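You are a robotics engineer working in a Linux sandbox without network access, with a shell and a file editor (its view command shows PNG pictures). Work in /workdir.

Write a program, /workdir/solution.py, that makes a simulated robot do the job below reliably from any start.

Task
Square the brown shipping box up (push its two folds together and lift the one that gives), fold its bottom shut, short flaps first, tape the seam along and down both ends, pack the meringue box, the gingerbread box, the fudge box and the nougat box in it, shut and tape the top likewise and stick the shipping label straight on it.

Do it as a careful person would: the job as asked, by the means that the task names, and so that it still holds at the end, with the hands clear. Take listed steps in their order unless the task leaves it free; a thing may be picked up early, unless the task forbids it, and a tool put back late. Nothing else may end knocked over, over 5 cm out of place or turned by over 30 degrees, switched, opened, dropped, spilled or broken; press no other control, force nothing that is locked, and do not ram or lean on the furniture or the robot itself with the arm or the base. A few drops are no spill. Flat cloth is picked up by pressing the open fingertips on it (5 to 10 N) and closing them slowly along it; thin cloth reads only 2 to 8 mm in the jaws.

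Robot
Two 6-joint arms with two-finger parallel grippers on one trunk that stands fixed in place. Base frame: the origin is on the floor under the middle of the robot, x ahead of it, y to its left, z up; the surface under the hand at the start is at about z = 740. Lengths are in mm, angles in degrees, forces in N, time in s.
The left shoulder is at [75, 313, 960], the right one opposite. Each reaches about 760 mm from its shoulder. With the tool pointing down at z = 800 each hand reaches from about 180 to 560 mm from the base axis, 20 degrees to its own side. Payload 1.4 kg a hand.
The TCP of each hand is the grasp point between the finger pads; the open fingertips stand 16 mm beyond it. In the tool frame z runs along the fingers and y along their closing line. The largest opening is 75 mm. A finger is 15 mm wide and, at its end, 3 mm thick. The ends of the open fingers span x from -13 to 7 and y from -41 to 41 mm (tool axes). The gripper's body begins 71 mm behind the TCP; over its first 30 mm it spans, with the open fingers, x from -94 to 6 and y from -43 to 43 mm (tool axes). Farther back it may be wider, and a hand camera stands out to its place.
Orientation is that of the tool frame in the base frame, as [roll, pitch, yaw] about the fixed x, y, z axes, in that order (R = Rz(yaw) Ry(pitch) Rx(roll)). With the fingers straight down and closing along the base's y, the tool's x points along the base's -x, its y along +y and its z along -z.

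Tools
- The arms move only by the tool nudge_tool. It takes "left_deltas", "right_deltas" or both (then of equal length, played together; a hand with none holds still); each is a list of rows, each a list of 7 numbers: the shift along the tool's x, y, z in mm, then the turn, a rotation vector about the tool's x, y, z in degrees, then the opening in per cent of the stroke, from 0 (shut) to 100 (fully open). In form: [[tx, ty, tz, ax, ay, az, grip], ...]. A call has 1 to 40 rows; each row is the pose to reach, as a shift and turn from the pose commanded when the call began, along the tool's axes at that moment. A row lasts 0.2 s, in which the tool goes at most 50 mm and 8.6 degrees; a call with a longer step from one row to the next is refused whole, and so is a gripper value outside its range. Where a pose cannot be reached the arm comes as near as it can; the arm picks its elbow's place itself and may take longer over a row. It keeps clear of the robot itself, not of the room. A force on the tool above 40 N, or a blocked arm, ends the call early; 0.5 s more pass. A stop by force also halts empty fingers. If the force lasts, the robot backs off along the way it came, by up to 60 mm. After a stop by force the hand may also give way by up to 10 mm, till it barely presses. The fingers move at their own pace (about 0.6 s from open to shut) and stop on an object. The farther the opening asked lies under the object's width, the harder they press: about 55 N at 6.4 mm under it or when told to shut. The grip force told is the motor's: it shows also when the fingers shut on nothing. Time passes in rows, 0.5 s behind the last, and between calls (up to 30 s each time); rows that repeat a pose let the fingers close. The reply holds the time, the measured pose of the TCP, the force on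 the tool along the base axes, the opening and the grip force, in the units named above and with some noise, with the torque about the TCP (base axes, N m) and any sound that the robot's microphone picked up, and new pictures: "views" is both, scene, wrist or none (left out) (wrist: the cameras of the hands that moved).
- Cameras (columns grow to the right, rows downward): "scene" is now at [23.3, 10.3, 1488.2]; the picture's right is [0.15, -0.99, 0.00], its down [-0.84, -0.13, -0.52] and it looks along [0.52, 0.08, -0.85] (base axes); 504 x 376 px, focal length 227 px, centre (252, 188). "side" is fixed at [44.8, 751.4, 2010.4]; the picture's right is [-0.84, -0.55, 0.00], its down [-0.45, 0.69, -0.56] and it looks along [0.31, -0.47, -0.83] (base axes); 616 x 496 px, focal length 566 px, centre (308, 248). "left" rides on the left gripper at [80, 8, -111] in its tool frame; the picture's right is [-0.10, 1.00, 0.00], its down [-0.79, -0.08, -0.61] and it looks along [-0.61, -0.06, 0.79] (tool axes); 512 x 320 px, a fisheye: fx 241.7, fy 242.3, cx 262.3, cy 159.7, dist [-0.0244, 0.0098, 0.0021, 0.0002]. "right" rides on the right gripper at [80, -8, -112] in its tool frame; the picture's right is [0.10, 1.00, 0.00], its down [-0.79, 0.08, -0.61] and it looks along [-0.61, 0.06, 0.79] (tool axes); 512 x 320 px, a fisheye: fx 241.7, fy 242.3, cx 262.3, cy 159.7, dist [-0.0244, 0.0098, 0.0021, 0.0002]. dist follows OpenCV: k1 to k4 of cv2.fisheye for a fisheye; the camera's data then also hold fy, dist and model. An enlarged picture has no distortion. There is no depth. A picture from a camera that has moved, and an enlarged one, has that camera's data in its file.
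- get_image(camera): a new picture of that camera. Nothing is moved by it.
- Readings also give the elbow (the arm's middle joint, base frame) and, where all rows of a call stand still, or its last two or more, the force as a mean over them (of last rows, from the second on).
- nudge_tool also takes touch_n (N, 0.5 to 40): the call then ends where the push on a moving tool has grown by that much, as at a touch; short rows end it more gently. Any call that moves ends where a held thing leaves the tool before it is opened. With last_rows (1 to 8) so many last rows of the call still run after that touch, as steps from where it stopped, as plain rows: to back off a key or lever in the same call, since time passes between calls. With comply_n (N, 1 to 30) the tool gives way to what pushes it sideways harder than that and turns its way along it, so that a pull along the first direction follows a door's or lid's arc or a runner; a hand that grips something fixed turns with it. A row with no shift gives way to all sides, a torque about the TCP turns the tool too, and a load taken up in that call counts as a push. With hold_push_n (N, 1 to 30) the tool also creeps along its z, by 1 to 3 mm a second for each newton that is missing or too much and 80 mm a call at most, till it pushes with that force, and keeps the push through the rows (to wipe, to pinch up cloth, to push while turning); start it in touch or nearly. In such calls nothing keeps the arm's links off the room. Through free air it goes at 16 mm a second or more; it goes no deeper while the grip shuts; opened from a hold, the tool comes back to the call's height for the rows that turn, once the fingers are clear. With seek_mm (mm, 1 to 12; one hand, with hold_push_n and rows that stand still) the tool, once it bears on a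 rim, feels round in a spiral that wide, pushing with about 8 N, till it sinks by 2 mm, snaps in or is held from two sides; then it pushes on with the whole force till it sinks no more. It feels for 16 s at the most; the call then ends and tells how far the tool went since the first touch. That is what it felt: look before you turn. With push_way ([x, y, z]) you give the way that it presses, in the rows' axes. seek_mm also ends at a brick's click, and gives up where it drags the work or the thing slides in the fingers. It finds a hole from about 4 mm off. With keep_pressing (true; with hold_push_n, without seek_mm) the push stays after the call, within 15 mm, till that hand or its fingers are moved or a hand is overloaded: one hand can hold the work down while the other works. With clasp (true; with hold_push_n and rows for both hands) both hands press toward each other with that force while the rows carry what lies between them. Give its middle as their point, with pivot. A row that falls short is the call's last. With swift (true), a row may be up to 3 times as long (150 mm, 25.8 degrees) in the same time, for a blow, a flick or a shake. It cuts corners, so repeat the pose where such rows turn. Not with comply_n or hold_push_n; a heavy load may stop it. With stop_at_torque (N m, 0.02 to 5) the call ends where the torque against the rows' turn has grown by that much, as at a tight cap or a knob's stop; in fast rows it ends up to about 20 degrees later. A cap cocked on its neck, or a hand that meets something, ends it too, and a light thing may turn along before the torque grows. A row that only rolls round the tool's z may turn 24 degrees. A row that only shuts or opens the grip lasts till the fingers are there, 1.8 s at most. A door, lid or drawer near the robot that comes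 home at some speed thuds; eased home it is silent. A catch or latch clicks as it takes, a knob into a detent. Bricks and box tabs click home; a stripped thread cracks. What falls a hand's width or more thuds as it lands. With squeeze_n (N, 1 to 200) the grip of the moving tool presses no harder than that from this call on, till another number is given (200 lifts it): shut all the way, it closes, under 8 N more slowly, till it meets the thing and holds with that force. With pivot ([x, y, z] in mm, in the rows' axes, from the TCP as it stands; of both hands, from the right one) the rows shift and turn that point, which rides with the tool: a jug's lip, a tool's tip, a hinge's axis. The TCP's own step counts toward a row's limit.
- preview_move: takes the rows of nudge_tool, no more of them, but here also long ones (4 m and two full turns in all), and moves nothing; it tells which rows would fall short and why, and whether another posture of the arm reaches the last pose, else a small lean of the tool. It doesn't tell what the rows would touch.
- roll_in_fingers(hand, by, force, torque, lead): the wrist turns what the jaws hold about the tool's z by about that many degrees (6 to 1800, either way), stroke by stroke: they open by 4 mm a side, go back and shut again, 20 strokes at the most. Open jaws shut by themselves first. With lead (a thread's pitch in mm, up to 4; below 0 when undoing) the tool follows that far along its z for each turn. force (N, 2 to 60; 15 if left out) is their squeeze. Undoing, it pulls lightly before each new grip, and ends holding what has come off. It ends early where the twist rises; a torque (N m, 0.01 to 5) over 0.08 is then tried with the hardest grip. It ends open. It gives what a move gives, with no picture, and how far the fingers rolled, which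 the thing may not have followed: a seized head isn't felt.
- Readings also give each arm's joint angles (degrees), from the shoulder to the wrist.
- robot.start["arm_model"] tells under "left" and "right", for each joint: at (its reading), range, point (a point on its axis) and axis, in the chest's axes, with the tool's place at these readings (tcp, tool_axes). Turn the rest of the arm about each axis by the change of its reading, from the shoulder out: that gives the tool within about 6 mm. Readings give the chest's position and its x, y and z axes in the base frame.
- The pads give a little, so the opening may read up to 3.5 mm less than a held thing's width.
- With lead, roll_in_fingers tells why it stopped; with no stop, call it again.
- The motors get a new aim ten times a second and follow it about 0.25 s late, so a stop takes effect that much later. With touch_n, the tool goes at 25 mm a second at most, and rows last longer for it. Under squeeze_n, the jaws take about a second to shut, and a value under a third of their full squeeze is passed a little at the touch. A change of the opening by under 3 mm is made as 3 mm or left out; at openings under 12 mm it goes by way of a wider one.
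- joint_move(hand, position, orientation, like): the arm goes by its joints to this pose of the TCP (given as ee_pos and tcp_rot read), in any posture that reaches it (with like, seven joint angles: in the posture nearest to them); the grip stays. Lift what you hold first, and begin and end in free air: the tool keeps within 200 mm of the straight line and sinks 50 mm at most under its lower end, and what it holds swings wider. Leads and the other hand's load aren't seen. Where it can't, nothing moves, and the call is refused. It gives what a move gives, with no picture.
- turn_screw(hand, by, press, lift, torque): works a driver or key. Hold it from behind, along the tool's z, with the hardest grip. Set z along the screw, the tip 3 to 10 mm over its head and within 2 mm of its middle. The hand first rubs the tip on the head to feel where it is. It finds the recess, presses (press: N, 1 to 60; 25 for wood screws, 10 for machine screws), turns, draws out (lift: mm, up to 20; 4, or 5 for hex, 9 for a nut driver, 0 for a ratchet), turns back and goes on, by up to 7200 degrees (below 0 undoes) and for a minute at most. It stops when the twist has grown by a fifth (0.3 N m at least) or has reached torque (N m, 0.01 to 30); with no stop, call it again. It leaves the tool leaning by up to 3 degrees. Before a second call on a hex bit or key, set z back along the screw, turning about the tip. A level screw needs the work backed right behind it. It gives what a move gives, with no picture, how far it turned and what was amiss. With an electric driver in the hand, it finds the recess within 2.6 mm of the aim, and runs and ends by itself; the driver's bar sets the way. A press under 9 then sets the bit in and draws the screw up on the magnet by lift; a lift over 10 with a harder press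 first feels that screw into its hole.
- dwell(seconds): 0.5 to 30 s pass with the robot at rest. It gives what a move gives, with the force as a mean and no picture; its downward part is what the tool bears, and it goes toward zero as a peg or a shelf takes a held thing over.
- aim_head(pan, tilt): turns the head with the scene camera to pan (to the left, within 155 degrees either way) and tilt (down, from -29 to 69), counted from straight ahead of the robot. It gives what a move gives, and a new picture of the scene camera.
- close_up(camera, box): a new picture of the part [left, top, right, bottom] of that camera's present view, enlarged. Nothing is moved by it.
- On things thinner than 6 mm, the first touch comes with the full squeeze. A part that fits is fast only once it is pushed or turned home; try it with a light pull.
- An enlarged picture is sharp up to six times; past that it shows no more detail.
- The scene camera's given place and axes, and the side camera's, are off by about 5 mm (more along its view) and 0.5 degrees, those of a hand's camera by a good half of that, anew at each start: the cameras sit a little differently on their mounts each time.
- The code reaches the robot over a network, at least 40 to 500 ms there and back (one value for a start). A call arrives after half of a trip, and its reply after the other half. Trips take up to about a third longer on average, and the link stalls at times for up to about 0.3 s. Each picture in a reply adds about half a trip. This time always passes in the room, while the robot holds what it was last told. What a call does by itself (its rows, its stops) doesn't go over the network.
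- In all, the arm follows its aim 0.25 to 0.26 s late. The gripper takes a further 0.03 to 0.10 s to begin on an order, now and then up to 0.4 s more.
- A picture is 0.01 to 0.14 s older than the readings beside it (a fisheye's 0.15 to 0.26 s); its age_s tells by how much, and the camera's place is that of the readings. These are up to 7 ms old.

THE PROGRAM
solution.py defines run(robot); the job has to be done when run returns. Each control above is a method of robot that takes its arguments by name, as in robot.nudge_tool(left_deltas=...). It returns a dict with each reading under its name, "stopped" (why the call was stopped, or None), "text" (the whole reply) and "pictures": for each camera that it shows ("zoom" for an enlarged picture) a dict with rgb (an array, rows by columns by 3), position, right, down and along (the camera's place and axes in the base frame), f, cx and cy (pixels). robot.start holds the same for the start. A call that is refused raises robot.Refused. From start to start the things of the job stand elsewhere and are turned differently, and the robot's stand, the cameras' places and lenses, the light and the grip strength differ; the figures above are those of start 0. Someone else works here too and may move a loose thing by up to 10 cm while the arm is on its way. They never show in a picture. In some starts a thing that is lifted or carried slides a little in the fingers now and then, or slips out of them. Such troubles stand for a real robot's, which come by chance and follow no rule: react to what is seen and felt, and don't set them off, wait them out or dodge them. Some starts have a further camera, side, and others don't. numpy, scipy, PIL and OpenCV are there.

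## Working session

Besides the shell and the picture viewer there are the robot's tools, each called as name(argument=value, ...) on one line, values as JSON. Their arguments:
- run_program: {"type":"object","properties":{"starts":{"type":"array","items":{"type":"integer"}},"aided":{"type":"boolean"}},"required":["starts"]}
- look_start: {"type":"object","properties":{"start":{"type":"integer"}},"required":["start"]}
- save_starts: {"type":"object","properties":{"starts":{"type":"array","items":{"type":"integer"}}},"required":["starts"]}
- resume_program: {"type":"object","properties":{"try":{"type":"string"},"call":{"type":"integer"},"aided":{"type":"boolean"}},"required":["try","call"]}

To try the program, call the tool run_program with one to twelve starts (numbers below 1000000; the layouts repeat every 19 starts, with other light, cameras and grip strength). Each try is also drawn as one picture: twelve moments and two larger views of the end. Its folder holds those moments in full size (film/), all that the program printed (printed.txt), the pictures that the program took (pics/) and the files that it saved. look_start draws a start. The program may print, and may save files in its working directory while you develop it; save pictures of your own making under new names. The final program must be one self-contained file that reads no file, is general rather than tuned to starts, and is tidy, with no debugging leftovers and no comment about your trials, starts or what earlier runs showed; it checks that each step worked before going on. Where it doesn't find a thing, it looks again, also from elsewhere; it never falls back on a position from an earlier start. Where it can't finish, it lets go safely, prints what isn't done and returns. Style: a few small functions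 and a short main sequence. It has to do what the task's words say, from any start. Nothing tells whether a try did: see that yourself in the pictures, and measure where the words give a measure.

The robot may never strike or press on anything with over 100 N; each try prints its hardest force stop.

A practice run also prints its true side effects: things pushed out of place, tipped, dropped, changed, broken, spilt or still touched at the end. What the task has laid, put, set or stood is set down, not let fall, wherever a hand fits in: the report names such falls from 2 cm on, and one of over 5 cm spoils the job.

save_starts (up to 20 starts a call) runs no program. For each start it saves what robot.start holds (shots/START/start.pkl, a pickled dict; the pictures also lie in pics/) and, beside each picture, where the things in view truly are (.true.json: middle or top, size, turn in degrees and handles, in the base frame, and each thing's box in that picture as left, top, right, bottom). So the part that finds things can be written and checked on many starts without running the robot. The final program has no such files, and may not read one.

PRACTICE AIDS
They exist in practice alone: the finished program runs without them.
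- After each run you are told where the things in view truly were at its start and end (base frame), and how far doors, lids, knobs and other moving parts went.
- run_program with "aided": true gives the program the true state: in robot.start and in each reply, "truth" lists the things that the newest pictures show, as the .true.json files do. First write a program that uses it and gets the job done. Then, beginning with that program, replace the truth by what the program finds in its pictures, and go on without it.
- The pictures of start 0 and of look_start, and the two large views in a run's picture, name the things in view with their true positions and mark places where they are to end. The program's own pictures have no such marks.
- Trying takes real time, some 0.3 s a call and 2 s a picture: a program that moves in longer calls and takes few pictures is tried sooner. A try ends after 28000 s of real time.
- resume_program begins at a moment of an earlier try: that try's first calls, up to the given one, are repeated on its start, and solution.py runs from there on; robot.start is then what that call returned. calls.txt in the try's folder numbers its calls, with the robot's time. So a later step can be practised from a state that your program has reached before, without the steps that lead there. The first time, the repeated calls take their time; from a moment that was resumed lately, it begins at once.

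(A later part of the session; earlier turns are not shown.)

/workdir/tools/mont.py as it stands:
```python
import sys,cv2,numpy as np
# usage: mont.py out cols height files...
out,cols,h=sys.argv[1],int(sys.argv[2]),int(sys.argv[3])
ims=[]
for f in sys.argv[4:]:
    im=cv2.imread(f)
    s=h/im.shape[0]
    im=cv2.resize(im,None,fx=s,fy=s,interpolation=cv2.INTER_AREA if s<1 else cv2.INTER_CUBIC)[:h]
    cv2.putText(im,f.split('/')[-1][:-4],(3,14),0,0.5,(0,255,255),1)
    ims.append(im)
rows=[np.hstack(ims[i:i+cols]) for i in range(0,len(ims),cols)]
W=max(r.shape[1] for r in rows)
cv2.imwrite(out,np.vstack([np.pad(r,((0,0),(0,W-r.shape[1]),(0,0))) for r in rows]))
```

```bash
cd /workdir && for s in 14 4 2 9 8; do echo "#### $s"; awk '/^== 7/{p=1} /wall1/{if(p){print; exit}} p' runs/098_start$s/log.txt | cut -c1-230; done; ls runs/098_start0/s runs/098_start13/s
```

```text
#### 14
== 7 tape call 232 t=493 18:47
search (44, 88, 52, 88) [439.7  -8.5 871. ] 67.2 0.52 0.84 (44, 88, 52, 88):1.52 (90, 90, 90, 90):1.36
flaps (42, 88, 51, 88) [439.9  -7.8 871. ] 67.6 0.52
easiest 0 -5 0.0
found tape gun [ 384.4 -280.2  769. ] 2.7 0.77 0.82
easiest 0  0.0
confirm tape gun [-3.7 -0.1] 0.81 [-3.7 -0.1] 0.82
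see gun right [ 4.8  2.5 -0.6] [-0.  -0.4  1.2] 0.79
see gun right [ 2.1  2.  -0.3] [-0.   0.   3.2] 0.8
see gun left [-8.   1.9 -1.6] [ 0.   0.4 -5.4] 0.8
see gun right [ 4.7 -1.2 -0.9] [0.  0.6 3.9] 0.8
confirm shipping box [1.9 0.5] 0.51 [1.6 0.4] 0.51
   gun [ 642.7  -93.  1164.4] [588.1 -68.2 940.8] box [439.9  -7.8 871. ] [{'centre': [649.0, -93.0, 1079.0], 'yaw': 153.0, 'tilt': 90, 'handles': [[642.0, -91.0, 1174.0]]}]
#308 shut! -3.7 | bbf=90 btf=2 bw=91 fbf=90 lbf=90 lw=89 | in [442.0, -2.0, 916.0] -22.0 | tips [364.6  23.6 919.8] [ 642.   -82.8 1124.3] | F [ 0 -2 25] [-12   0  -8]
[-148.  -68.   97.] [-145.1    0.8  -70.7] trim [0. 0. 0.] 0 0 L [78.8  0.1 -0.9] [ 9.  0. 20.] [-2. -1. -8.]
   gun [ 633.7  -87.  1075.2] [573.8 -63.7 852.8] box [439.9  -7.8 871. ] [{'centre': [642.0, -92.0, 988.0], 'yaw': 161.0, 'tilt': 90, 'handles': [[637.0, -90.0, 1083.0]]}]
#315 before! | bbf=90 bw=91 fbf=90 lbf=90 lw=89 rbf=90 | in [442.0, -2.0, 916.0] -22.0 | tips [367.   22.1 922.6] [ 632.   -77.  1035.1] | F [-8  3 20] [ 2  0 -8]
[-126.  -68.   97.    2.    0.] [-120.1    1.3  -71.7] trim [ 0.  -0.4  1.3] 0 0 L [78.3  0.3 -0.3] [ 8.  0. 21.] [-11.  -4.  -6.]
[-126.  -68.   97.    4.    0.] [-119.6   -0.6  -70.1] trim [ 0.  -0.2  1.5] 0 0 L [78.3  0.4 -0.3] [ 8. -0. 21.] [-16.  -5.  -4.]
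[-126.  -68.   97.    6.    0.] [-117.9   -1.   -69.6] trim [0.  0.1 1.8] 0 0 L [78.3  0.4 -0.3] [ 8.  0. 21.] [-16.  -5.  -5.]
[-126.  -68.   97.    9.    0.] [-115.3   -1.3  -69. ] trim [0.  0.4 2. ] 0 0 L [78.7  0.2 -0.5] [ 8.  1. 20.] [-15.  -3.  -5.]
[-127.  -57.   97.    9.    0.] [-113.3    0.1  -61. ] trim [0.  0.4 2. ] 0 0 L [78.7  0.2 -0.5] [ 8. -0. 20.] [ -7.  -0. -11.]
[-127.  -46.   97.    9.    0.] [-113.3    0.3  -50.2] trim [0.  0.6 2.4] 1 0 L [78.7  0.2 -0.5] [ 9.  1. 21.] [ -6.   0. -11.]
[-127.  -35.   97.    9.    0.] [-114.    -0.   -37.4] trim [0.  0.7 2.9] 2 0 L [78.2  0.4  0.1] [ 8. -0. 21.] [ -5.   1. -10.]
[-127.  -24.   97.    9.    0.] [-113.6    0.2  -23.5] trim [0.  0.8 3.2] 2 0 L [78.2  0.4  0.1] [ 8.  1. 21.] [ -7.  -0. -11.]
[-127.  -13.   97.    9.    0.] [-113.8    0.   -13.3] trim [-0.   0.7  3.1] 3 0 L [78.2  0.4  0.1] [ 7. -1. 20.] [ -6.   0. -11.]
   gun [ 612.3  -75.7 1130.3] [545.2 -51.1 910.2] box [439.9  -7.8 871. ] [{'centre': [620.0, -82.0, 1043.0], 'yaw': 164.0, 'tilt': 89, 'handles': [[616.0, -79.0, 1138.0]]}]
#327 wall1! | bbf=90 btf=2 bw=91 fbf=90 lbf=90 lw=89 | in [442.0, -2.0, 916.0] -22.0 | tips [367.4  21.6 923.6] [ 609.2  -65.5 1090.4] | F [-7  3 20] [  6  -2 -11]
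#### 4
== 7 tape call 244 t=487 18:47
search (44, 88, 52, 88) [442.5  -7.5 871. ] 67.6 0.48 0.89 (44, 88, 52, 88):1.48 (90, 90, 90, 90):1.37
flaps (39, 88, 54, 88) [442.3  -7.6 871. ] 67.6 0.54
easiest 0 -5 0.0
found tape gun [ 298.3 -367.4  769. ] -1.0 0.78 0.8
easiest 0  0.0
confirm tape gun [ 1.2 -5.7] 0.78 [ 1.2 -5.6] 0.77
see gun right [-4.8  0.3 -1.2] [-0.   0.9  0.1] 0.79
see gun right [-4.6  4.7 -1.4] [ 0.  -0.1 -2.6] 0.81
see gun left [ 6.3 -1.7  1.3] [-0.  -0.7  1.5] 0.79
see gun right [-3.   2.1 -0.3] [-0.   0.3 -1.8] 0.77
confirm shipping box [1.  0.8] 0.5 [0.9 0.8] 0.51
   gun [ 642.9  -92.  1173. ] [591.6 -67.1 948.6] box [442.3  -7.6 871. ] [{'centre': [651.0, -94.0, 1086.0], 'yaw': 145.0, 'tilt': 91, 'handles': [[643.0, -93.0, 1181.0]]}]
#326 shut! -4.0 | bbf=90 btf=3 bw=91 fbf=90 lbf=90 lw=89 rbf=90 rw=89 | in [446.0, -1.0, 916.0] -24.0 | tips [362.2  20.4 919.5] [ 642.3  -80.7 1125.4] | F [-1  0 23] [-14   0  -9]
[-148.  -68.   97.] [-148.1   -0.5  -67.9] trim [0. 0. 0.] 0 0 L [82.   5.1 -1.5] [ 2.  1. 22.] [10.  7. -4.]
   gun [ 635.8  -86.6 1078.9] [579.4 -63.5 855.6] box [442.3  -7.6 871. ] [{'centre': [644.0, -92.0, 991.0], 'yaw': 155.0, 'tilt': 90, 'handles': [[639.0, -90.0, 1086.0]]}]
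#332 before! | bbf=90 btf=3 bw=91 fbf=90 lbf=90 lw=89 rbf=90 rw=89 | in [447.0, -1.0, 916.0] -24.0 | tips [364.5  18.9 922. ] [ 634.1  -75.7 1031.2] | F [-2  0 22] [-12  -2  -4]
[-126.  -68.   97.    2.    0.] [-121.9   -0.6  -70.1] trim [0.  1.6 5.6] 0 0 L [81.6  5.2 -1.4] [ 1.  0. 22.] [-9. -4. -7.]
[-126.  -68.   97.    4.    0.] [-120.2   -1.3  -69. ] trim [0.  1.9 5.7] 0 0 L [81.5  4.9 -1.3] [ 2.  1. 23.] [-9. -3. -7.]
[-126.  -68.   97.    6.    0.] [-118.3   -1.8  -68.7] trim [-0.   2.1  5.6] 0 0 L [81.5  4.9 -1.3] [ 1.  1. 23.] [-10.  -3.  -6.]
[-126.  -68.   97.    9.    0.] [-115.9   -1.3  -68.1] trim [-0.   2.3  5.5] 0 0 L [82.   4.8 -1.9] [ 2.  0. 22.] [-14.  -3.  -6.]
[-127.6  -57.    97.     9.     0. ] [-116.1   -1.5  -60.7] trim [-0.   2.3  5.5] 0 0 L [81.9  4.8 -1.2] [ 1.  2. 22.] [ -5.  -1. -10.]
[-127.6  -46.    97.     9.     0. ] [-115.9   -1.4  -51.8] trim [0.  2.5 5.5] 0 0 L [81.9  4.8 -1.2] [ 1.  2. 22.] [ -6.  -1. -10.]
[-127.6  -35.    97.     9.     0. ] [-115.5   -1.2  -40.8] trim [0.  2.6 5.4] 1 0 L [81.9  4.8 -1.2] [ 2.  1. 23.] [ -6.  -1. -11.]
[-127.6  -24.    97.     9.     0. ] [-115.7   -0.2  -29.7] trim [0.  2.7 5.3] 2 0 L [81.9  4.8 -1.2] [ 3.  0. 22.] [ -6.  -2. -10.]
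[-127.6  -13.    97.     9.     0. ] [-116.    -0.4  -16.8] trim [0.  2.7 5.4] 3 0 L [81.9  4.8 -1.2] [ 2.  0. 22.] [ -6.  -0. -11.]
   gun [ 618.8  -77.7 1126.1] [549.7 -51.3 906.7] box [442.3  -7.6 871. ] [{'centre': [626.0, -84.0, 1036.0], 'yaw': 159.0, 'tilt': 90, 'handles': [[624.0, -82.0, 1132.0]]}]
#345 wall1! | bbf=90 btf=3 bw=91 fbf=90 lbf=90 lw=89 rbf=90 rw=89 | in [446.0, 0.0, 916.0] -24.0 | tips [364.7  19.2 922.3] [ 614.4  -66.1 1078.7] | F [-2  0 22] [  5  -2 -11]
#### 2
== 7 tape call 303 t=692 18:51
search (44, 88, 52, 88) [442.   -9.2 871. ] 67.6 0.45 0.87 (44, 88, 52, 88):1.45 (90, 90, 90, 90):1.38
flaps (39, 88, 45, 88) [441.8  -9.  871. ] 67.3 0.56
easiest 0 -5 0.0
found tape gun [ 321.5 -228.   769. ] -15.9 0.74 0.86
easiest 0  0.0
confirm tape gun [ 1.6 -0.5] 0.72 [ 1.9 -0.6] 0.72
see gun right [-2.1 -1.8 -2.3] [ 0.   0.1 -2.4] 0.8
see gun right [-5.2  4.1 -1.9] [-0.   0.1 -2.3] 0.82
see gun left [ 3.8 -1.9  0.7] [-0.  -0.3  1.8] 0.8
see gun right [ 2.1 -2.5  0.4] [ 0.  -0.3  2.8] 0.81
confirm shipping box [1.  0.9] 0.54 [1.  0.8] 0.54
   gun [ 644.   -91.8 1176.2] [596.4 -66.4 951. ] box [441.8  -9.  871. ] [{'centre': [654.0, -90.0, 1094.0], 'yaw': 143.0, 'tilt': 91, 'handles': [[644.0, -89.0, 1188.0]]}]
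#384 shut! -2.7 | bbf=90 bw=91 fbf=90 lbf=90 lw=89 rbf=90 | in [444.0, -3.0, 916.0] -23.0 | tips [358.8  20.9 920.8] [ 645.1  -79.6 1133.8] | F [-1 -1 23] [-13  -1  -9]
[-148.  -68.   97.] [-147.1   -0.5  -67.9] trim [0. 0. 0.] 0 0 L [85.3  5.8  1. ] [ 1. -0. 18.] [ 5.  3. -6.]
   gun [ 635.   -89.7 1078.6] [577.7 -65.3 855.6] box [441.8  -9.  871. ] [{'centre': [643.0, -90.0, 996.0], 'yaw': 157.0, 'tilt': 90, 'handles': [[638.0, -88.0, 1091.0]]}]
#390 before! | bbf=90 bw=91 fbf=90 lbf=90 lw=89 rbf=90 rw=89 | in [444.0, -3.0, 916.0] -23.0 | tips [360.9  18.6 924.5] [ 634.2  -77.7 1036.1] | F [-1  0 18] [-6 -1 -6]
[-126.  -68.   97.    2.    0.] [-119.6   -0.4  -72.6] trim [0.  0.7 3.4] 0 0 L [85.2  5.5  1.1] [ 1. -0. 19.] [-9. -3. -7.]
[-126.  -68.   97.    4.    0.] [-118.6   -1.6  -69.2] trim [0.  1.  3.6] 0 0 L [85.2  5.5  1.1] [ 1.  0. 17.] [-12.  -5.  -7.]
[-126.  -68.   97.    6.    0.] [-116.7   -1.2  -69.4] trim [0.  1.3 3.8] 0 0 L [85.2  5.5  1.1] [ 1.  0. 18.] [-13.  -4.  -6.]
[-126.  -68.   97.    9.    0.] [-114.2   -1.9  -68. ] trim [-0.   1.6  3.9] 0 0 L [85.2  5.5  1.1] [ 1.  0. 18.] [-15.  -4.  -6.]
[-125.9  -57.    97.     9.     0. ] [-113.8   -1.6  -58.1] trim [-0.   1.6  3.9] 0 0 L [85.6  5.3  0.5] [ 2.  0. 19.] [ -7.  -0. -11.]
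[-125.9  -46.    97.     9.     0. ] [-114.    -1.7  -46.3] trim [-0.   2.   4.1] 1 0 L [86.   5.1  0.4] [ 2.  0. 18.] [ -8.  -0. -10.]
[-125.9  -35.    97.     9.     0. ] [-113.2   -1.2  -35.9] trim [-0.   2.3  4.2] 2 0 L [87.1  5.5  0.1] [ 2. -0. 19.] [ -8.  -0. -10.]
[-125.9  -24.    97.     9.     0. ] [-111.8   -0.5  -24.3] trim [-0.   2.6  4.3] 2 0 L [88.2  5.   0.4] [ 3.  0. 18.] [ -7.   0. -11.]
[-125.9  -13.    97.     9.     0. ] [-110.4    0.3  -13. ] trim [-0.   2.7  4.4] 3 0 L [89.6  5.3  0.7] [ 2.  1. 20.] [-7. -0. -9.]
   gun [ 612.1  -78.7 1130. ] [543.6 -52.  910.5] box [441.8  -9.  871. ] [{'centre': [620.0, -82.0, 1047.0], 'yaw': 160.0, 'tilt': 90, 'handles': [[618.0, -80.0, 1142.0]]}]
#403 wall1! | bbf=90 bw=91 fbf=90 lbf=90 lw=89 rbf=90 | in [440.0, -1.0, 918.0] -23.0 | tips [357.1  20.8 924.2] [ 609.2  -66.3 1087.8] | F [-2  0 20] [ 7 -3 -9]
#### 9
== 7 tape call 375 t=740 18:50
search (44, 88, 52, 88) [443.8 -10.9 871. ] 66.9 0.49 0.86 (44, 88, 52, 88):1.49 (90, 90, 90, 90):1.37
flaps (42, 88, 54, 88) [444.3 -10.7 871. ] 66.6 0.52
easiest 0 -5 0.0
found tape gun [ 413.9 -228.7  769. ] -4.2 0.75 0.85
easiest 0  0.0
confirm tape gun [-7.5  4.4] 0.79 [-7.6  4.5] 0.79
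route right 6 (0, 28) 13.965735270211539 82.72705858701084
see gun right [ 1.2 -0.8 -4.2] [ 0.   0.7 -3. ] 0.81
see gun right [-2.8  0.5 -0.3] [ 0.   0.3 -3.5] 0.8
see gun left [3.1 0.8 2.7] [ 0.  -1.4  2.6] 0.79
see gun right [-0.8 -2.   0.5] [-0.   0.3 -2.8] 0.78
confirm shipping box [1.  0.2] 0.5 [1.  0.4] 0.5
   gun [ 643.4  -97.6 1168.5] [591.6 -72.3 944.2] box [444.3 -10.7 871. ] [{'centre': [650.0, -100.0, 1077.0], 'yaw': 146.0, 'tilt': 91, 'handles': [[644.0, -99.0, 1172.0]]}]
#448 shut! -4.7 | bbf=90 bw=91 fbf=90 lbf=90 lw=89 rbf=90 | in [444.0, 0.0, 916.0] -25.0 | tips [365.5  19.1 918.8] [ 643.2  -85.7 1123. ] | F [ 0 -2 23] [-13  -1  -7]
[-148.  -68.   97.] [-144.7   -0.3  -69.4] trim [0. 0. 0.] 0 0 L [81.4  4.6 -3.3] [ 5.  1. 23.] [11.  6. -4.]
   gun [ 635.7  -92.7 1076.8] [577.2 -67.9 854.1] box [444.3 -10.7 871. ] [{'centre': [642.0, -99.0, 985.0], 'yaw': 154.0, 'tilt': 90, 'handles': [[638.0, -98.0, 1080.0]]}]
#455 before! | bbf=90 bw=91 fbf=90 lbf=90 lw=89 rbf=90 rw=89 | in [445.0, 0.0, 916.0] -25.0 | tips [367.7  17.4 920.2] [ 634.3  -81.  1031.3] | F [-5  1 23] [-12  -2  -4]
[-126.  -68.   97.    2.    0.] [-120.8   -0.7  -70.4] trim [0.  2.3 5. ] 0 0 L [81.2  3.9 -3.3] [ 5.  2. 23.] [-8. -5. -7.]
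[-126.  -68.   97.    4.    0.] [-118.9   -2.3  -69.5] trim [-0.   2.8  5.3] 0 0 L [81.2  3.9 -3.3] [ 4.  2. 23.] [-8. -3. -6.]
[-126.  -68.   97.    6.    0.] [-117.6   -2.3  -68.3] trim [-0.   3.1  5.2] 0 0 L [81.2  3.9 -3.3] [ 5.  2. 23.] [-14.  -5.  -6.]
[-126.  -68.   97.    9.    0.] [-115.1   -2.6  -68. ] trim [-0.   3.3  5. ] 0 0 L [81.2  3.9 -3.3] [ 5.  2. 23.] [-12.  -4.  -8.]
[-126.8  -57.    97.     9.     0. ] [-113.9   -1.6  -63.3] trim [-0.   3.3  5. ] 0 0 L [81.2  3.9 -3.3] [ 4.  2. 24.] [ -6.  -2. -11.]
[-126.8  -46.    97.     9.     0. ] [-113.8   -1.5  -52.3] trim [0.  3.4 5. ] 0 0 L [81.2  3.9 -3.3] [ 4.  2. 23.] [ -6.  -1. -10.]
[-126.8  -35.    97.     9.     0. ] [-113.3   -1.2  -41.2] trim [0.  3.4 4.9] 1 0 L [81.2  3.9 -3.3] [ 5.  3. 24.] [ -7.  -1. -11.]
[-126.8  -24.    97.     9.     0. ] [-114.3   -0.7  -28.4] trim [0.  3.4 4.9] 2 0 L [81.2  3.9 -3.3] [ 5.  2. 23.] [ -7.  -1. -11.]
[-126.8  -13.    97.     9.     0. ] [-114.2   -0.7  -16.7] trim [0.  3.4 5. ] 2 0 L [81.2  3.9 -3.3] [ 4.  3. 24.] [ -6.  -0. -11.]
   gun [ 619.3  -83.4 1125.7] [549.3 -55.5 906.8] box [444.3 -10.7 871. ] [{'centre': [624.0, -90.0, 1032.0], 'yaw': 157.0, 'tilt': 90, 'handles': [[623.0, -89.0, 1127.0]]}]
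#468 wall1! | bbf=90 bw=91 fbf=90 lbf=90 lw=89 rbf=90 | in [445.0, 1.0, 916.0] -25.0 | tips [368.2  17.9 920.2] [ 615.5  -71.  1080.5] | F [-5 -1 24] [  6  -2 -11]
#### 8
runs/098_start0/s:
0031.png
0076.png
0114.png
0130.png
0136.png
0166.png
0223.png
0234.png
0321.png
0326.png
0336.png
0337.png
0341.png
0350.png

runs/098_start13/s:
0096.png
0139.png
0179.png
0199.png
0205.png
0235.png
0296.png
0307.png
0389.png
0394.png
0407.png
0408.png
0413.png
0434.png
0457.png
0464.png
0474.png
0475.png
```

```bash
cd /workdir && for s in 0 5 13 7 17 10 14 4 2 9 6; do echo "#### $s"; awk '/^== 6/{p=1} /^found tape gun/{if(p){exit}} p' runs/098_start$s/log.txt | grep -E "flat!|moved!|^flaps|UNREACH" | cut -c1-200; done
```

```text
#### 0
flaps (0, 78, 0, 81) [408.6   1.  871. ] 14.9 0.63
flaps (0, 86, 39, 86) [412.4   1.7 871. ] 15.2 0.6
UNREACH 1 right travel [38.  53.2 13.5 87.7 99.8 19.3] 3.994788129661373
#223 flat! | bbf=39 btf=-6 bw=91 fbf=3 lbf=85 lw=89 rbf=87 rw=89 | in [402.0, -13.0, 916.0] -77.0 | tips [296.6  60.2 973.1] [474.7  16.1 922.3] | F [-1 -1  1] [12  5  7]
#234 moved! | bbf=39 bw=92 fbf=46 lbf=89 lw=88 rbf=88 | in [455.0, -13.0, 917.0] -23.0 | tips [346.8 -15.1 960. ] [ 439.5    9.4 1047.5] | F [ 1 -1  6] [ 1 -1 -2]
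flaps (45, 88, 39, 88) [443.5  -9.  871. ] 69.7 0.61
flaps (45, 88, 39, 88) [443.5  -9.2 871. ] 69.7 0.59
#### 5
flaps (-3, 78, 0, 87) [416.1  -6.2 871. ] 14.0 0.48
flaps (0, 86, 42, 86) [419.3  -5.3 871. ] 13.6 0.48
UNREACH 1 right travel [ 38.4  54.1  13.   86.3 101.8  19.6] 6.607511251352037
#290 flat! | bbf=38 btf=-5 bw=92 fbf=3 lbf=84 lw=88 rbf=88 rw=88 | in [415.0, -7.0, 916.0] -79.0 | tips [309.1  54.6 972.6] [483.9  11.7 922.5] | F [-4  2  1] [11  5  9]
#301 moved! | bbf=37 bw=91 fbf=42 lbf=87 lw=89 rbf=87 rw=89 | in [454.0, -9.0, 917.0] -26.0 | tips [347.3 -16.5 962.8] [ 444.9    2.1 1025.6] | F [ 0 -1  4] [6 4 2]
flaps (42, 88, 36, 88) [441.  -14.1 871. ] 63.7 0.51
flaps (42, 88, 36, 88) [441. -14. 871.] 63.6 0.51
#### 13
flaps (0, 78, 0, 84) [407.1  -7.6 871. ] 12.2 0.51
flaps (0, 86, 42, 86) [409.6 -11.  871. ] 12.5 0.5
#296 flat! | bbf=49 btf=-2 bw=92 fbf=4 lbf=85 lw=88 rbf=89 rw=88 | in [383.0, -21.0, 915.0] -82.0 | tips [290.2  49.5 969.2] [447.1 -12.1 933.8] | F [-1  0  0] [10  3 13]
#307 moved! | bbf=39 bw=91 fbf=40 ftf=5 lbf=88 lw=89 rbf=88 rw=89 | in [445.0, -13.0, 917.0] -26.0 | tips [345.6 -17.9 962.9] [ 418.9  -19.4 1035.1] | F [0 1 4] [ 2  1 -2]
flaps (42, 88, 39, 88) [437.9 -17.  871. ] 63.9 0.54
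flaps (42, 88, 39, 88) [438.3 -16.8 871. ] 63.9 0.54
#### 7
flaps (0, 78, 0, 87) [416.6  25.  871. ] 13.3 0.49
flaps (0, 86, 42, 86) [418.8  24.9 871. ] 13.0 0.49
UNREACH 1 right travel [ 38.7  56.2  13.1  92.5 101.4  21.3] 29.671950396606206
UNREACH 2 right 4 [ 38.7  57.   13.1  87.3 101.4  21.3]
UNREACH 3 right 5 [ 38.7  57.8  13.1  87.6 101.4  21.3]
#255 flat! | bbf=70 bw=92 fbf=2 lbf=88 lw=88 rbf=89 rw=88 | in [403.0, 10.0, 916.0] -79.0 | tips [307.9  84.8 971.1] [466.8  31.  934.9] | F [1 0 0] [-2 -6  6]
#264 moved! | bbf=41 bw=91 fbf=36 lbf=88 lw=89 rbf=88 rw=89 | in [445.0, 27.0, 916.0] -24.0 | tips [343.9  19.4 963.9] [ 474.    55.2 1006.1] | F [1 0 4] [4 4 2]
flaps (33, 88, 42, 88) [443.5  31.7 871. ] 67.3 0.5
flaps (33, 88, 42, 88) [443.5  31.9 871. ] 67.3 0.52
#### 17
flaps (0, 81, 3, 93) [415.5 -22.6 871. ] 9.9 0.43
flaps (0, 86, 42, 86) [419.8 -24.3 871. ] 9.0 0.46
#249 flat! | bbf=90 btf=-2 bw=92 lbf=90 lw=88 rbf=90 rw=88 | in [419.0, -22.0, 916.0] -81.0 | tips [323.7  44.2 974.9] [453.9 -27.8 922.3] | F [-1  2  4] [ 8  1 11]
#260 moved! | bbf=53 bw=91 fbf=44 lbf=88 lw=89 rbf=88 rw=89 | in [441.0, -20.0, 916.0] -24.0 | tips [345.7 -25.5 960.9] [ 426.1  -35.2 1025.9] | F [-2  1  5] [ 3  0 -2]
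flaps (45, 88, 51, 88) [439.  -25.3 871. ] 66.3 0.52
flaps (48, 88, 51, 88) [439.6 -25.6 871. ] 66.1 0.5
#### 10
flaps (0, 78, 3, 87) [413.8  -4.  871. ] 13.5 0.5
flaps (0, 86, 42, 86) [415.6  -7.2 871. ] 13.8 0.49
#226 flat! | bbf=90 btf=3 bw=92 fbf=-2 lbf=90 lw=88 rbf=90 rw=88 | in [421.0, -1.0, 917.0] -76.0 | tips [317.8  55.4 975.4] [428.7 -16.7 923.5] | F [ 2 -2 -4] [-2  1  9]
#234 moved! | bbf=53 bw=91 fbf=39 lbf=87 lw=89 rbf=88 rw=89 | in [441.0, -4.0, 916.0] -23.0 | tips [344.9 -18.4 963.9] [ 423.6  -17.8 1041.6] | F [0 2 7] [ 2  1 -2]
flaps (36, 88, 51, 88) [436.1  -7.8 871. ] 68.1 0.56
flaps (36, 88, 51, 88) [435.8  -7.6 871. ] 68.0 0.56
#### 14
flaps (-3, 81, 0, 87) [410.5  -9.4 871. ] 14.3 0.47
flaps (0, 86, 42, 86) [409.9  -9.2 871. ] 14.3 0.48
#218 flat! | bbf=90 bw=91 lbf=90 lw=89 rbf=90 rw=89 | in [410.0, -10.0, 916.0] -76.0 | tips [308.5  52.  973. ] [438.3 -15.8 922.1] | F [ 4 -2  2] [ 4 -1  7]
#226 moved! | bbf=53 bw=91 fbf=47 lbf=88 lw=89 rbf=88 | in [444.0, -6.0, 916.0] -23.0 | tips [345.9 -12.9 957.7] [ 417.6  -20.  1040.8] | F [0 1 6] [ 0 -1 -3]
flaps (45, 88, 51, 88) [439.   -8.7 871. ] 67.1 0.5
flaps (42, 88, 51, 88) [439.9  -7.8 871. ] 67.6 0.52
#### 4
flaps (0, 78, 0, 87) [418.8 -19.6 871. ] 14.1 0.53
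flaps (0, 86, 42, 86) [418.3 -21.2 871. ] 13.7 0.51
#230 flat! | bbf=90 bw=92 lbf=90 lw=88 rbf=90 rw=88 | in [418.0, -21.0, 916.0] -77.0 | tips [316.1  40.4 974.1] [449.  -26.9 922.4] | F [ 4 -2  1] [4 1 8]
#238 moved! | bbf=53 bw=91 fbf=41 lbf=88 lw=89 rbf=88 rw=89 | in [446.0, -6.0, 916.0] -24.0 | tips [346.  -17.4 962.3] [ 426.8  -34.7 1035.4] | F [1 1 7] [ 4  2 -1]
flaps (39, 88, 54, 88) [442.7  -7.5 871. ] 67.5 0.53
flaps (39, 88, 54, 88) [442.3  -7.6 871. ] 67.6 0.54
#### 2
flaps (-3, 78, 0, 90) [410.8  -2.1 871. ] 13.7 0.49
flaps (0, 86, 42, 86) [412.2  -2.2 871. ] 14.0 0.49
UNREACH 1 right travel [ 38.7  53.2  15.   88.7 100.8  16.4] 3.90812460157224
#288 flat! | bbf=71 bw=92 lbf=88 lw=88 rbf=89 rw=88 | in [411.0, -2.0, 916.0] -76.0 | tips [308.1  58.1 974.1] [458.6   5.7 934.3] | F [3 0 1] [12  9  9]
#297 moved! | bbf=44 bw=91 fbf=42 lbf=88 lw=89 rbf=88 rw=89 | in [443.0, -7.0, 917.0] -23.0 | tips [344.6 -17.  961.5] [ 444.1    5.9 1092.4] | F [-1  1  5] [-2 -2 -1]
flaps (39, 88, 45, 88) [441.9  -9.1 871. ] 67.5 0.56
flaps (39, 88, 45, 88) [441.8  -9.  871. ] 67.3 0.56
#### 9
flaps (0, 78, 0, 90) [418.1 -18.7 871. ] 13.0 0.5
flaps (0, 86, 39, 86) [420.3 -19.7 871. ] 12.2 0.49
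#358 flat! | bbf=90 bw=92 lbf=90 lw=88 rbf=90 rw=88 | in [420.0, -18.0, 916.0] -79.0 | tips [321.6  44.7 975.2] [452.8 -24.8 925.4] | F [ 3 -1  1] [ 5 -2  8]
#369 moved! | bbf=53 bw=91 fbf=39 lbf=87 lw=89 rbf=88 rw=89 | in [442.0, -8.0, 916.0] -24.0 | tips [345.7 -19.5 965.5] [ 430.5  -28.5 1040.3] | F [2 0 6] [3 2 0]
flaps (39, 88, 54, 88) [443.7 -10.4 871. ] 66.7 0.54
flaps (42, 88, 54, 88) [444.3 -10.7 871. ] 66.6 0.52
#### 6
flaps (-3, 78, 0, 87) [416.7 -33.5 871. ] 12.2 0.51
flaps (-3, 86, 42, 86) [424.6 -35.3 871. ] 11.0 0.47
#215 moved! | bbf=39 bw=92 fbf=-3 lbf=83 lw=88 rbf=89 rw=88 | in [410.0, -37.0, 916.0] -75.0 | tips [317.6 -23.8 973.8] [ 263.8 -467.7  997. ] | F [ 6 -5  5] [0 1 3]
flaps (-3, 86, 42, 86) [407.5 -29.1 871. ] 15.9 0.47
#242 flat! | bbf=90 btf=3 bw=92 fbf=-3 lbf=90 lw=88 rbf=90 rw=88 | in [414.0, -34.0, 916.0] -73.0 | tips [305.2  27.5 973.7] [423.3 -37.1 922.7] | F [-1  3  1] [-3 -1 10]
#253 moved! | bbf=53 bw=91 fbf=46 lbf=88 lw=89 rbf=88 rw=89 | in [443.0, -37.0, 916.0] -23.0 | tips [345.9 -34.9 959.6] [ 414.6  -39.4 1037.5] | F [0 0 6] [ 1 -1 -2]
flaps (42, 88, 54, 88) [439.3 -27.1 871. ] 67.8 0.55
flaps (42, 88, 54, 88) [440.2 -27.  871. ] 67.8 0.55
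```

```bash
cd /workdir && python3 tools/mont.py view/a.png 4 380 runs/098_start0/s/0223.png runs/098_start0/s/0321.png runs/098_start13/s/0296.png runs/098_start13/s/0389.png runs/098_start10/s/0315.png runs/098_start17/s/0344.png runs/098_start14/s/0308.png runs/098_start5/s/0382.png
```

```text
(no output)
```

View /workdir/view/a.png

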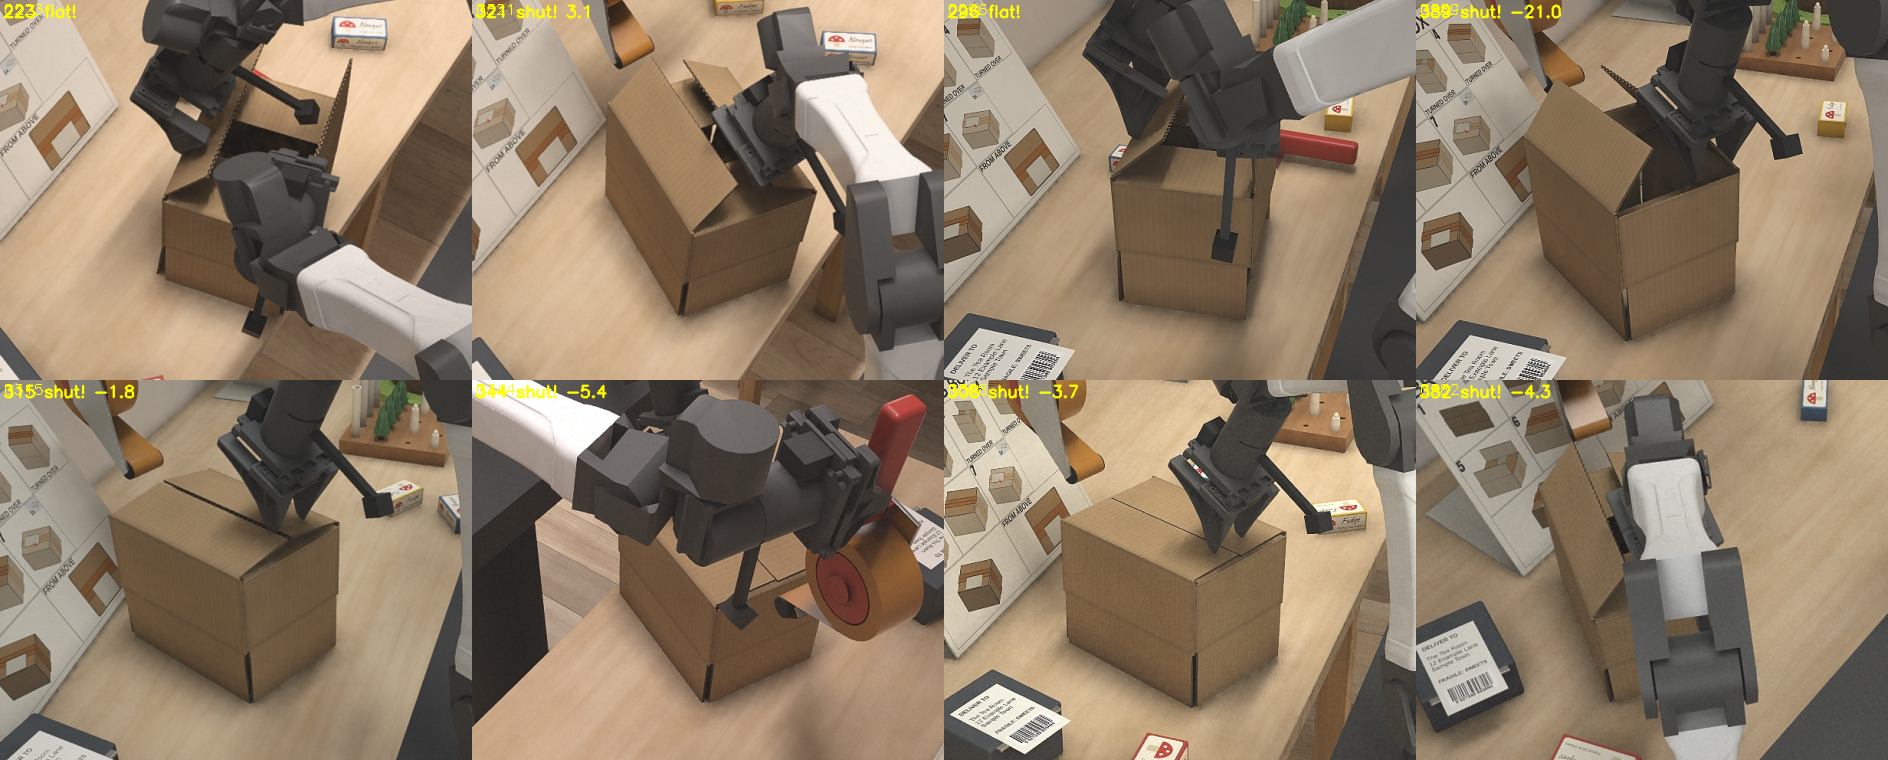

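```bash
cd /workdir && grep -h -A0 "STOP" runs/098_start{13,17,6,7,9}/log.txt | cut -c1-520; echo; for s in 7; do echo "#### $s"; awk '/^== 7/{p=1} p' runs/098_start$s/log.txt | grep -v "^\[" | cut -c1-210 | head -60; done
```

```text
STOP None ["left hand out of reach, approached as far as the arm can: row 1 (row 1: the arm can't take that pose from this posture; short by 0.0 mm and 3.0 degrees)"] [(array([45.3, 18.1, 97.4, 41. , 92.1, 14.5]), array([ 0.1,  1.5,  0.9,  1.4, -0.2,  0.1]), [-0.1, 0.5, 1.4])]
--
STOP None ["left hand out of reach, approached as far as the arm can: row 1 (row 1: the arm can't take that pose from this posture; short by 0.0 mm and 3.0 degrees)"] [(array([ 47.9,  15.7,  96.7,  38.5, 100.9,  22.1]), array([-0.1,  1.9,  1. ,  0.6, -1.1,  0.9]), [-0.2, 0.3, 3.1])]
--
STOP None ["right hand out of reach, approached as far as the arm can: row 16 (row 16: the arm can't take that pose from this posture; short by 13.0 mm and 1.0 degrees)"] [(array([-42.,   0.,  95.,  75.,  90.,   0.]), array([-77.7,  27.3,  -3.6,  63.3,  -8.8,  16.7]), [1.8, -1.1, -8.3])]
--
STOP stopped in row 2 (right hand): the force on the tool passed its limit at 43 N (the readings are from after the stop) (hand on the robot's body); the commanded pose is now the measured one [] [(array([-20.6,  -1. , 157.2, -10.5,  96.5,   9.8]), array([  0.2,   2.8,   3.2, -17.9,  -0.9,   0.8]), [1.4, 0.3, 3.7])]

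#### 7
== 7 tape call 270 t=617 18:50
search (44, 88, 52, 88) [443.7  31.6 871. ] 67.5 0.41 0.83 (44, 88, 52, 88):1.41 (90, 90, 90, 90):1.37
flaps (33, 88, 42, 88) [443.5  31.9 871. ] 67.3 0.52
easiest 7 35 6.2
found tape gun [ 388.8 -241.2  769. ] 17.9 0.82 0.79
easiest 0  0.0
confirm tape gun [-1.3 -2.3] 0.8 [-1.3 -2. ] 0.8
see gun right [ 2.4 -2.9 -1.9] [0.  5.6 3. ] 0.82
see gun right [ 1.4 -6.3 -1.7] [-0.   0.1  4.2] 0.81
MISS tape the gun isn't in the fingers
   gun [ 338.7  -13.4 1136.1] [ 568.3  -18.3 1106.6] box [443.5  31.9 871. ] [{'centre': [417.0, -8.0, 1157.0], 'yaw': 16.0, 'tilt': 88, 'handles': [[327.0, -34.0, 1137.0]]}]
#313 miss! | bbf=41 bw=91 fbf=31 lbf=87 lw=89 rbf=88 rw=89 | in [443.0, 26.0, 916.0] -22.0 | tips [ 316.   -10.8 1134.3] [ 373.7  -11.3 1136.8] | F [ 0 12 -1] [  0 -11  -6]
search (44, 88, 52, 88) [443.7  31.7 871. ] 67.3 0.4 0.82 (44, 88, 52, 88):1.40 (90, 90, 90, 90):1.37
flaps (33, 88, 42, 88) [443.   32.1 871. ] 67.3 0.52
easiest 7 35 6.2
see gun right [  8.3   5.4 -13.2] [ 0.  -0.   2.6] 0.39
see gun right [ -3.2  -3.  -15.1] [  0.  -12.5  -5.7] 0.34
UNREACH 1 left travel [   9.3   16.3  111.1 -203.2   -0.3   79.8] 0
UNREACH 2 left 0 [  9.5  15.8 111.6 -87.    3.1  77.8]
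UNREACH 3 left 0 [  9.7  15.4 112.1 -87.1   3.1  75.8]
MISS tape the gun isn't in the fingers
   gun [ 325.3   11.5 1130.4] [ 548.8  -38.6 1096.8] box [443.   32.1 871. ] [{'centre': [396.0, -5.0, 1149.0], 'yaw': 22.0, 'tilt': 89, 'handles': [[309.0, -41.0, 1132.0]]}]
#341 miss! | bbf=41 bw=91 fbf=31 lbf=87 lw=89 rbf=88 rw=89 | in [443.0, 26.0, 916.0] -22.0 | tips [ 305.6    9.1 1131.3] [ 355.2  -14.  1130.5] | F [ 5 -2  1] [ 3  1 -3]
search (44, 88, 52, 88) [443.8  31.7 871. ] 67.2 0.4 0.83 (44, 88, 52, 88):1.40 (90, 90, 90, 90):1.37
flaps (33, 88, 42, 88) [443.5  31.8 871. ] 67.2 0.51
easiest 7 35 6.2
see gun right [ 16.6   1.3 -15. ] [  0.  -17.2  -3.2] 0.31
see gun right [ 18.5   2.6 -10.9] [ 0.  -7.3  3.1] 0.31
MISS tape the gun isn't in the fingers
GAVE UP
== None withdraw call 369 t=839 18:56
   gun [ 348.6    9.4 1130.2] [ 576.4  -17.6 1098.4] box [443.5  31.8 871. ] [{'centre': [384.0, 1.0, 1150.0], 'yaw': 53.0, 'tilt': 89, 'handles': [[328.0, -73.0, 1132.0]]}]
#370 miss! | bbf=41 bw=91 fbf=31 lbf=87 lw=89 rbf=88 rw=89 | in [443.0, 26.0, 916.0] -22.0 | tips [ 326.5    2.8 1134.5] [ 357.5  -28.  1130.1] | F [0 1 4] [-4 -1 -2]
== 8 put_gun call 377 t=865 18:57
UNREACH 1 right travel [ 13.4  16.6 105.9 -25.1   0.1  87. ] 0
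see gun right [-0.9  1.6 -1.4] [-0.  -3.2  0.7] 0.28
MISS put_gun the gun can't be made out in the hand
   gun [ 346.5    7.1 1131.7] [ 576.1  -10.7 1108.3] box [443.5  31.8 871. ] [{'centre': [383.0, -1.0, 1152.0], 'yaw': 55.0, 'tilt': 87, 'handles': [[330.0, -78.0, 1132.0]]}]
#381 miss! | bbf=41 bw=91 fbf=31 lbf=87 lw=89 rbf=88 rw=89 | in [443.0, 26.0, 916.0] -22.0 | tips [ 261.9  484.2 1002.8] [ 356.8  -29.9 1131.9] | F [-3 -3 -4] [ 1 -1 -1]
UNREACH 2 right travel [ 13.4  16.6 105.9 -25.1   0.1  87. ] 0
see gun right [12.   2.2  0.4] [ 0.  -3.4 -0.8] 0.26
MISS put_gun the gun can't be made out in the hand
   gun [ 344.8    7.3 1128.8] [ 574.    -9.8 1101.6] box [443.5  31.8 871. ] [{'centre': [382.0, 0.0, 1149.0], 'yaw': 55.0, 'tilt': 87, 'handles': [[329.0, -77.0, 1130.0]]}]
#388 miss! | bbf=41 bw=91 fbf=31 lbf=87 lw=89 rbf=88 rw=89 | in [443.0, 26.0, 916.0] -22.0 | tips [ 262.2  485.1 1003.7] [ 355.3  -29.7 1129. ] | F [-4 -3 -3] [-4 -1 -3]
UNREACH 3 right travel [ 13.4  16.6 105.9 -25.1   0.1  87. ] 0
see gun right [18.3  0.2  3.6] [-0.  -7.1 -2.6] 0.32
see gun right [17.5 -7.8 13.7] [ 0.  -0.3  4.8] 0.2
MISS put_gun the gun can't be made out in the hand
GAVE UP
```

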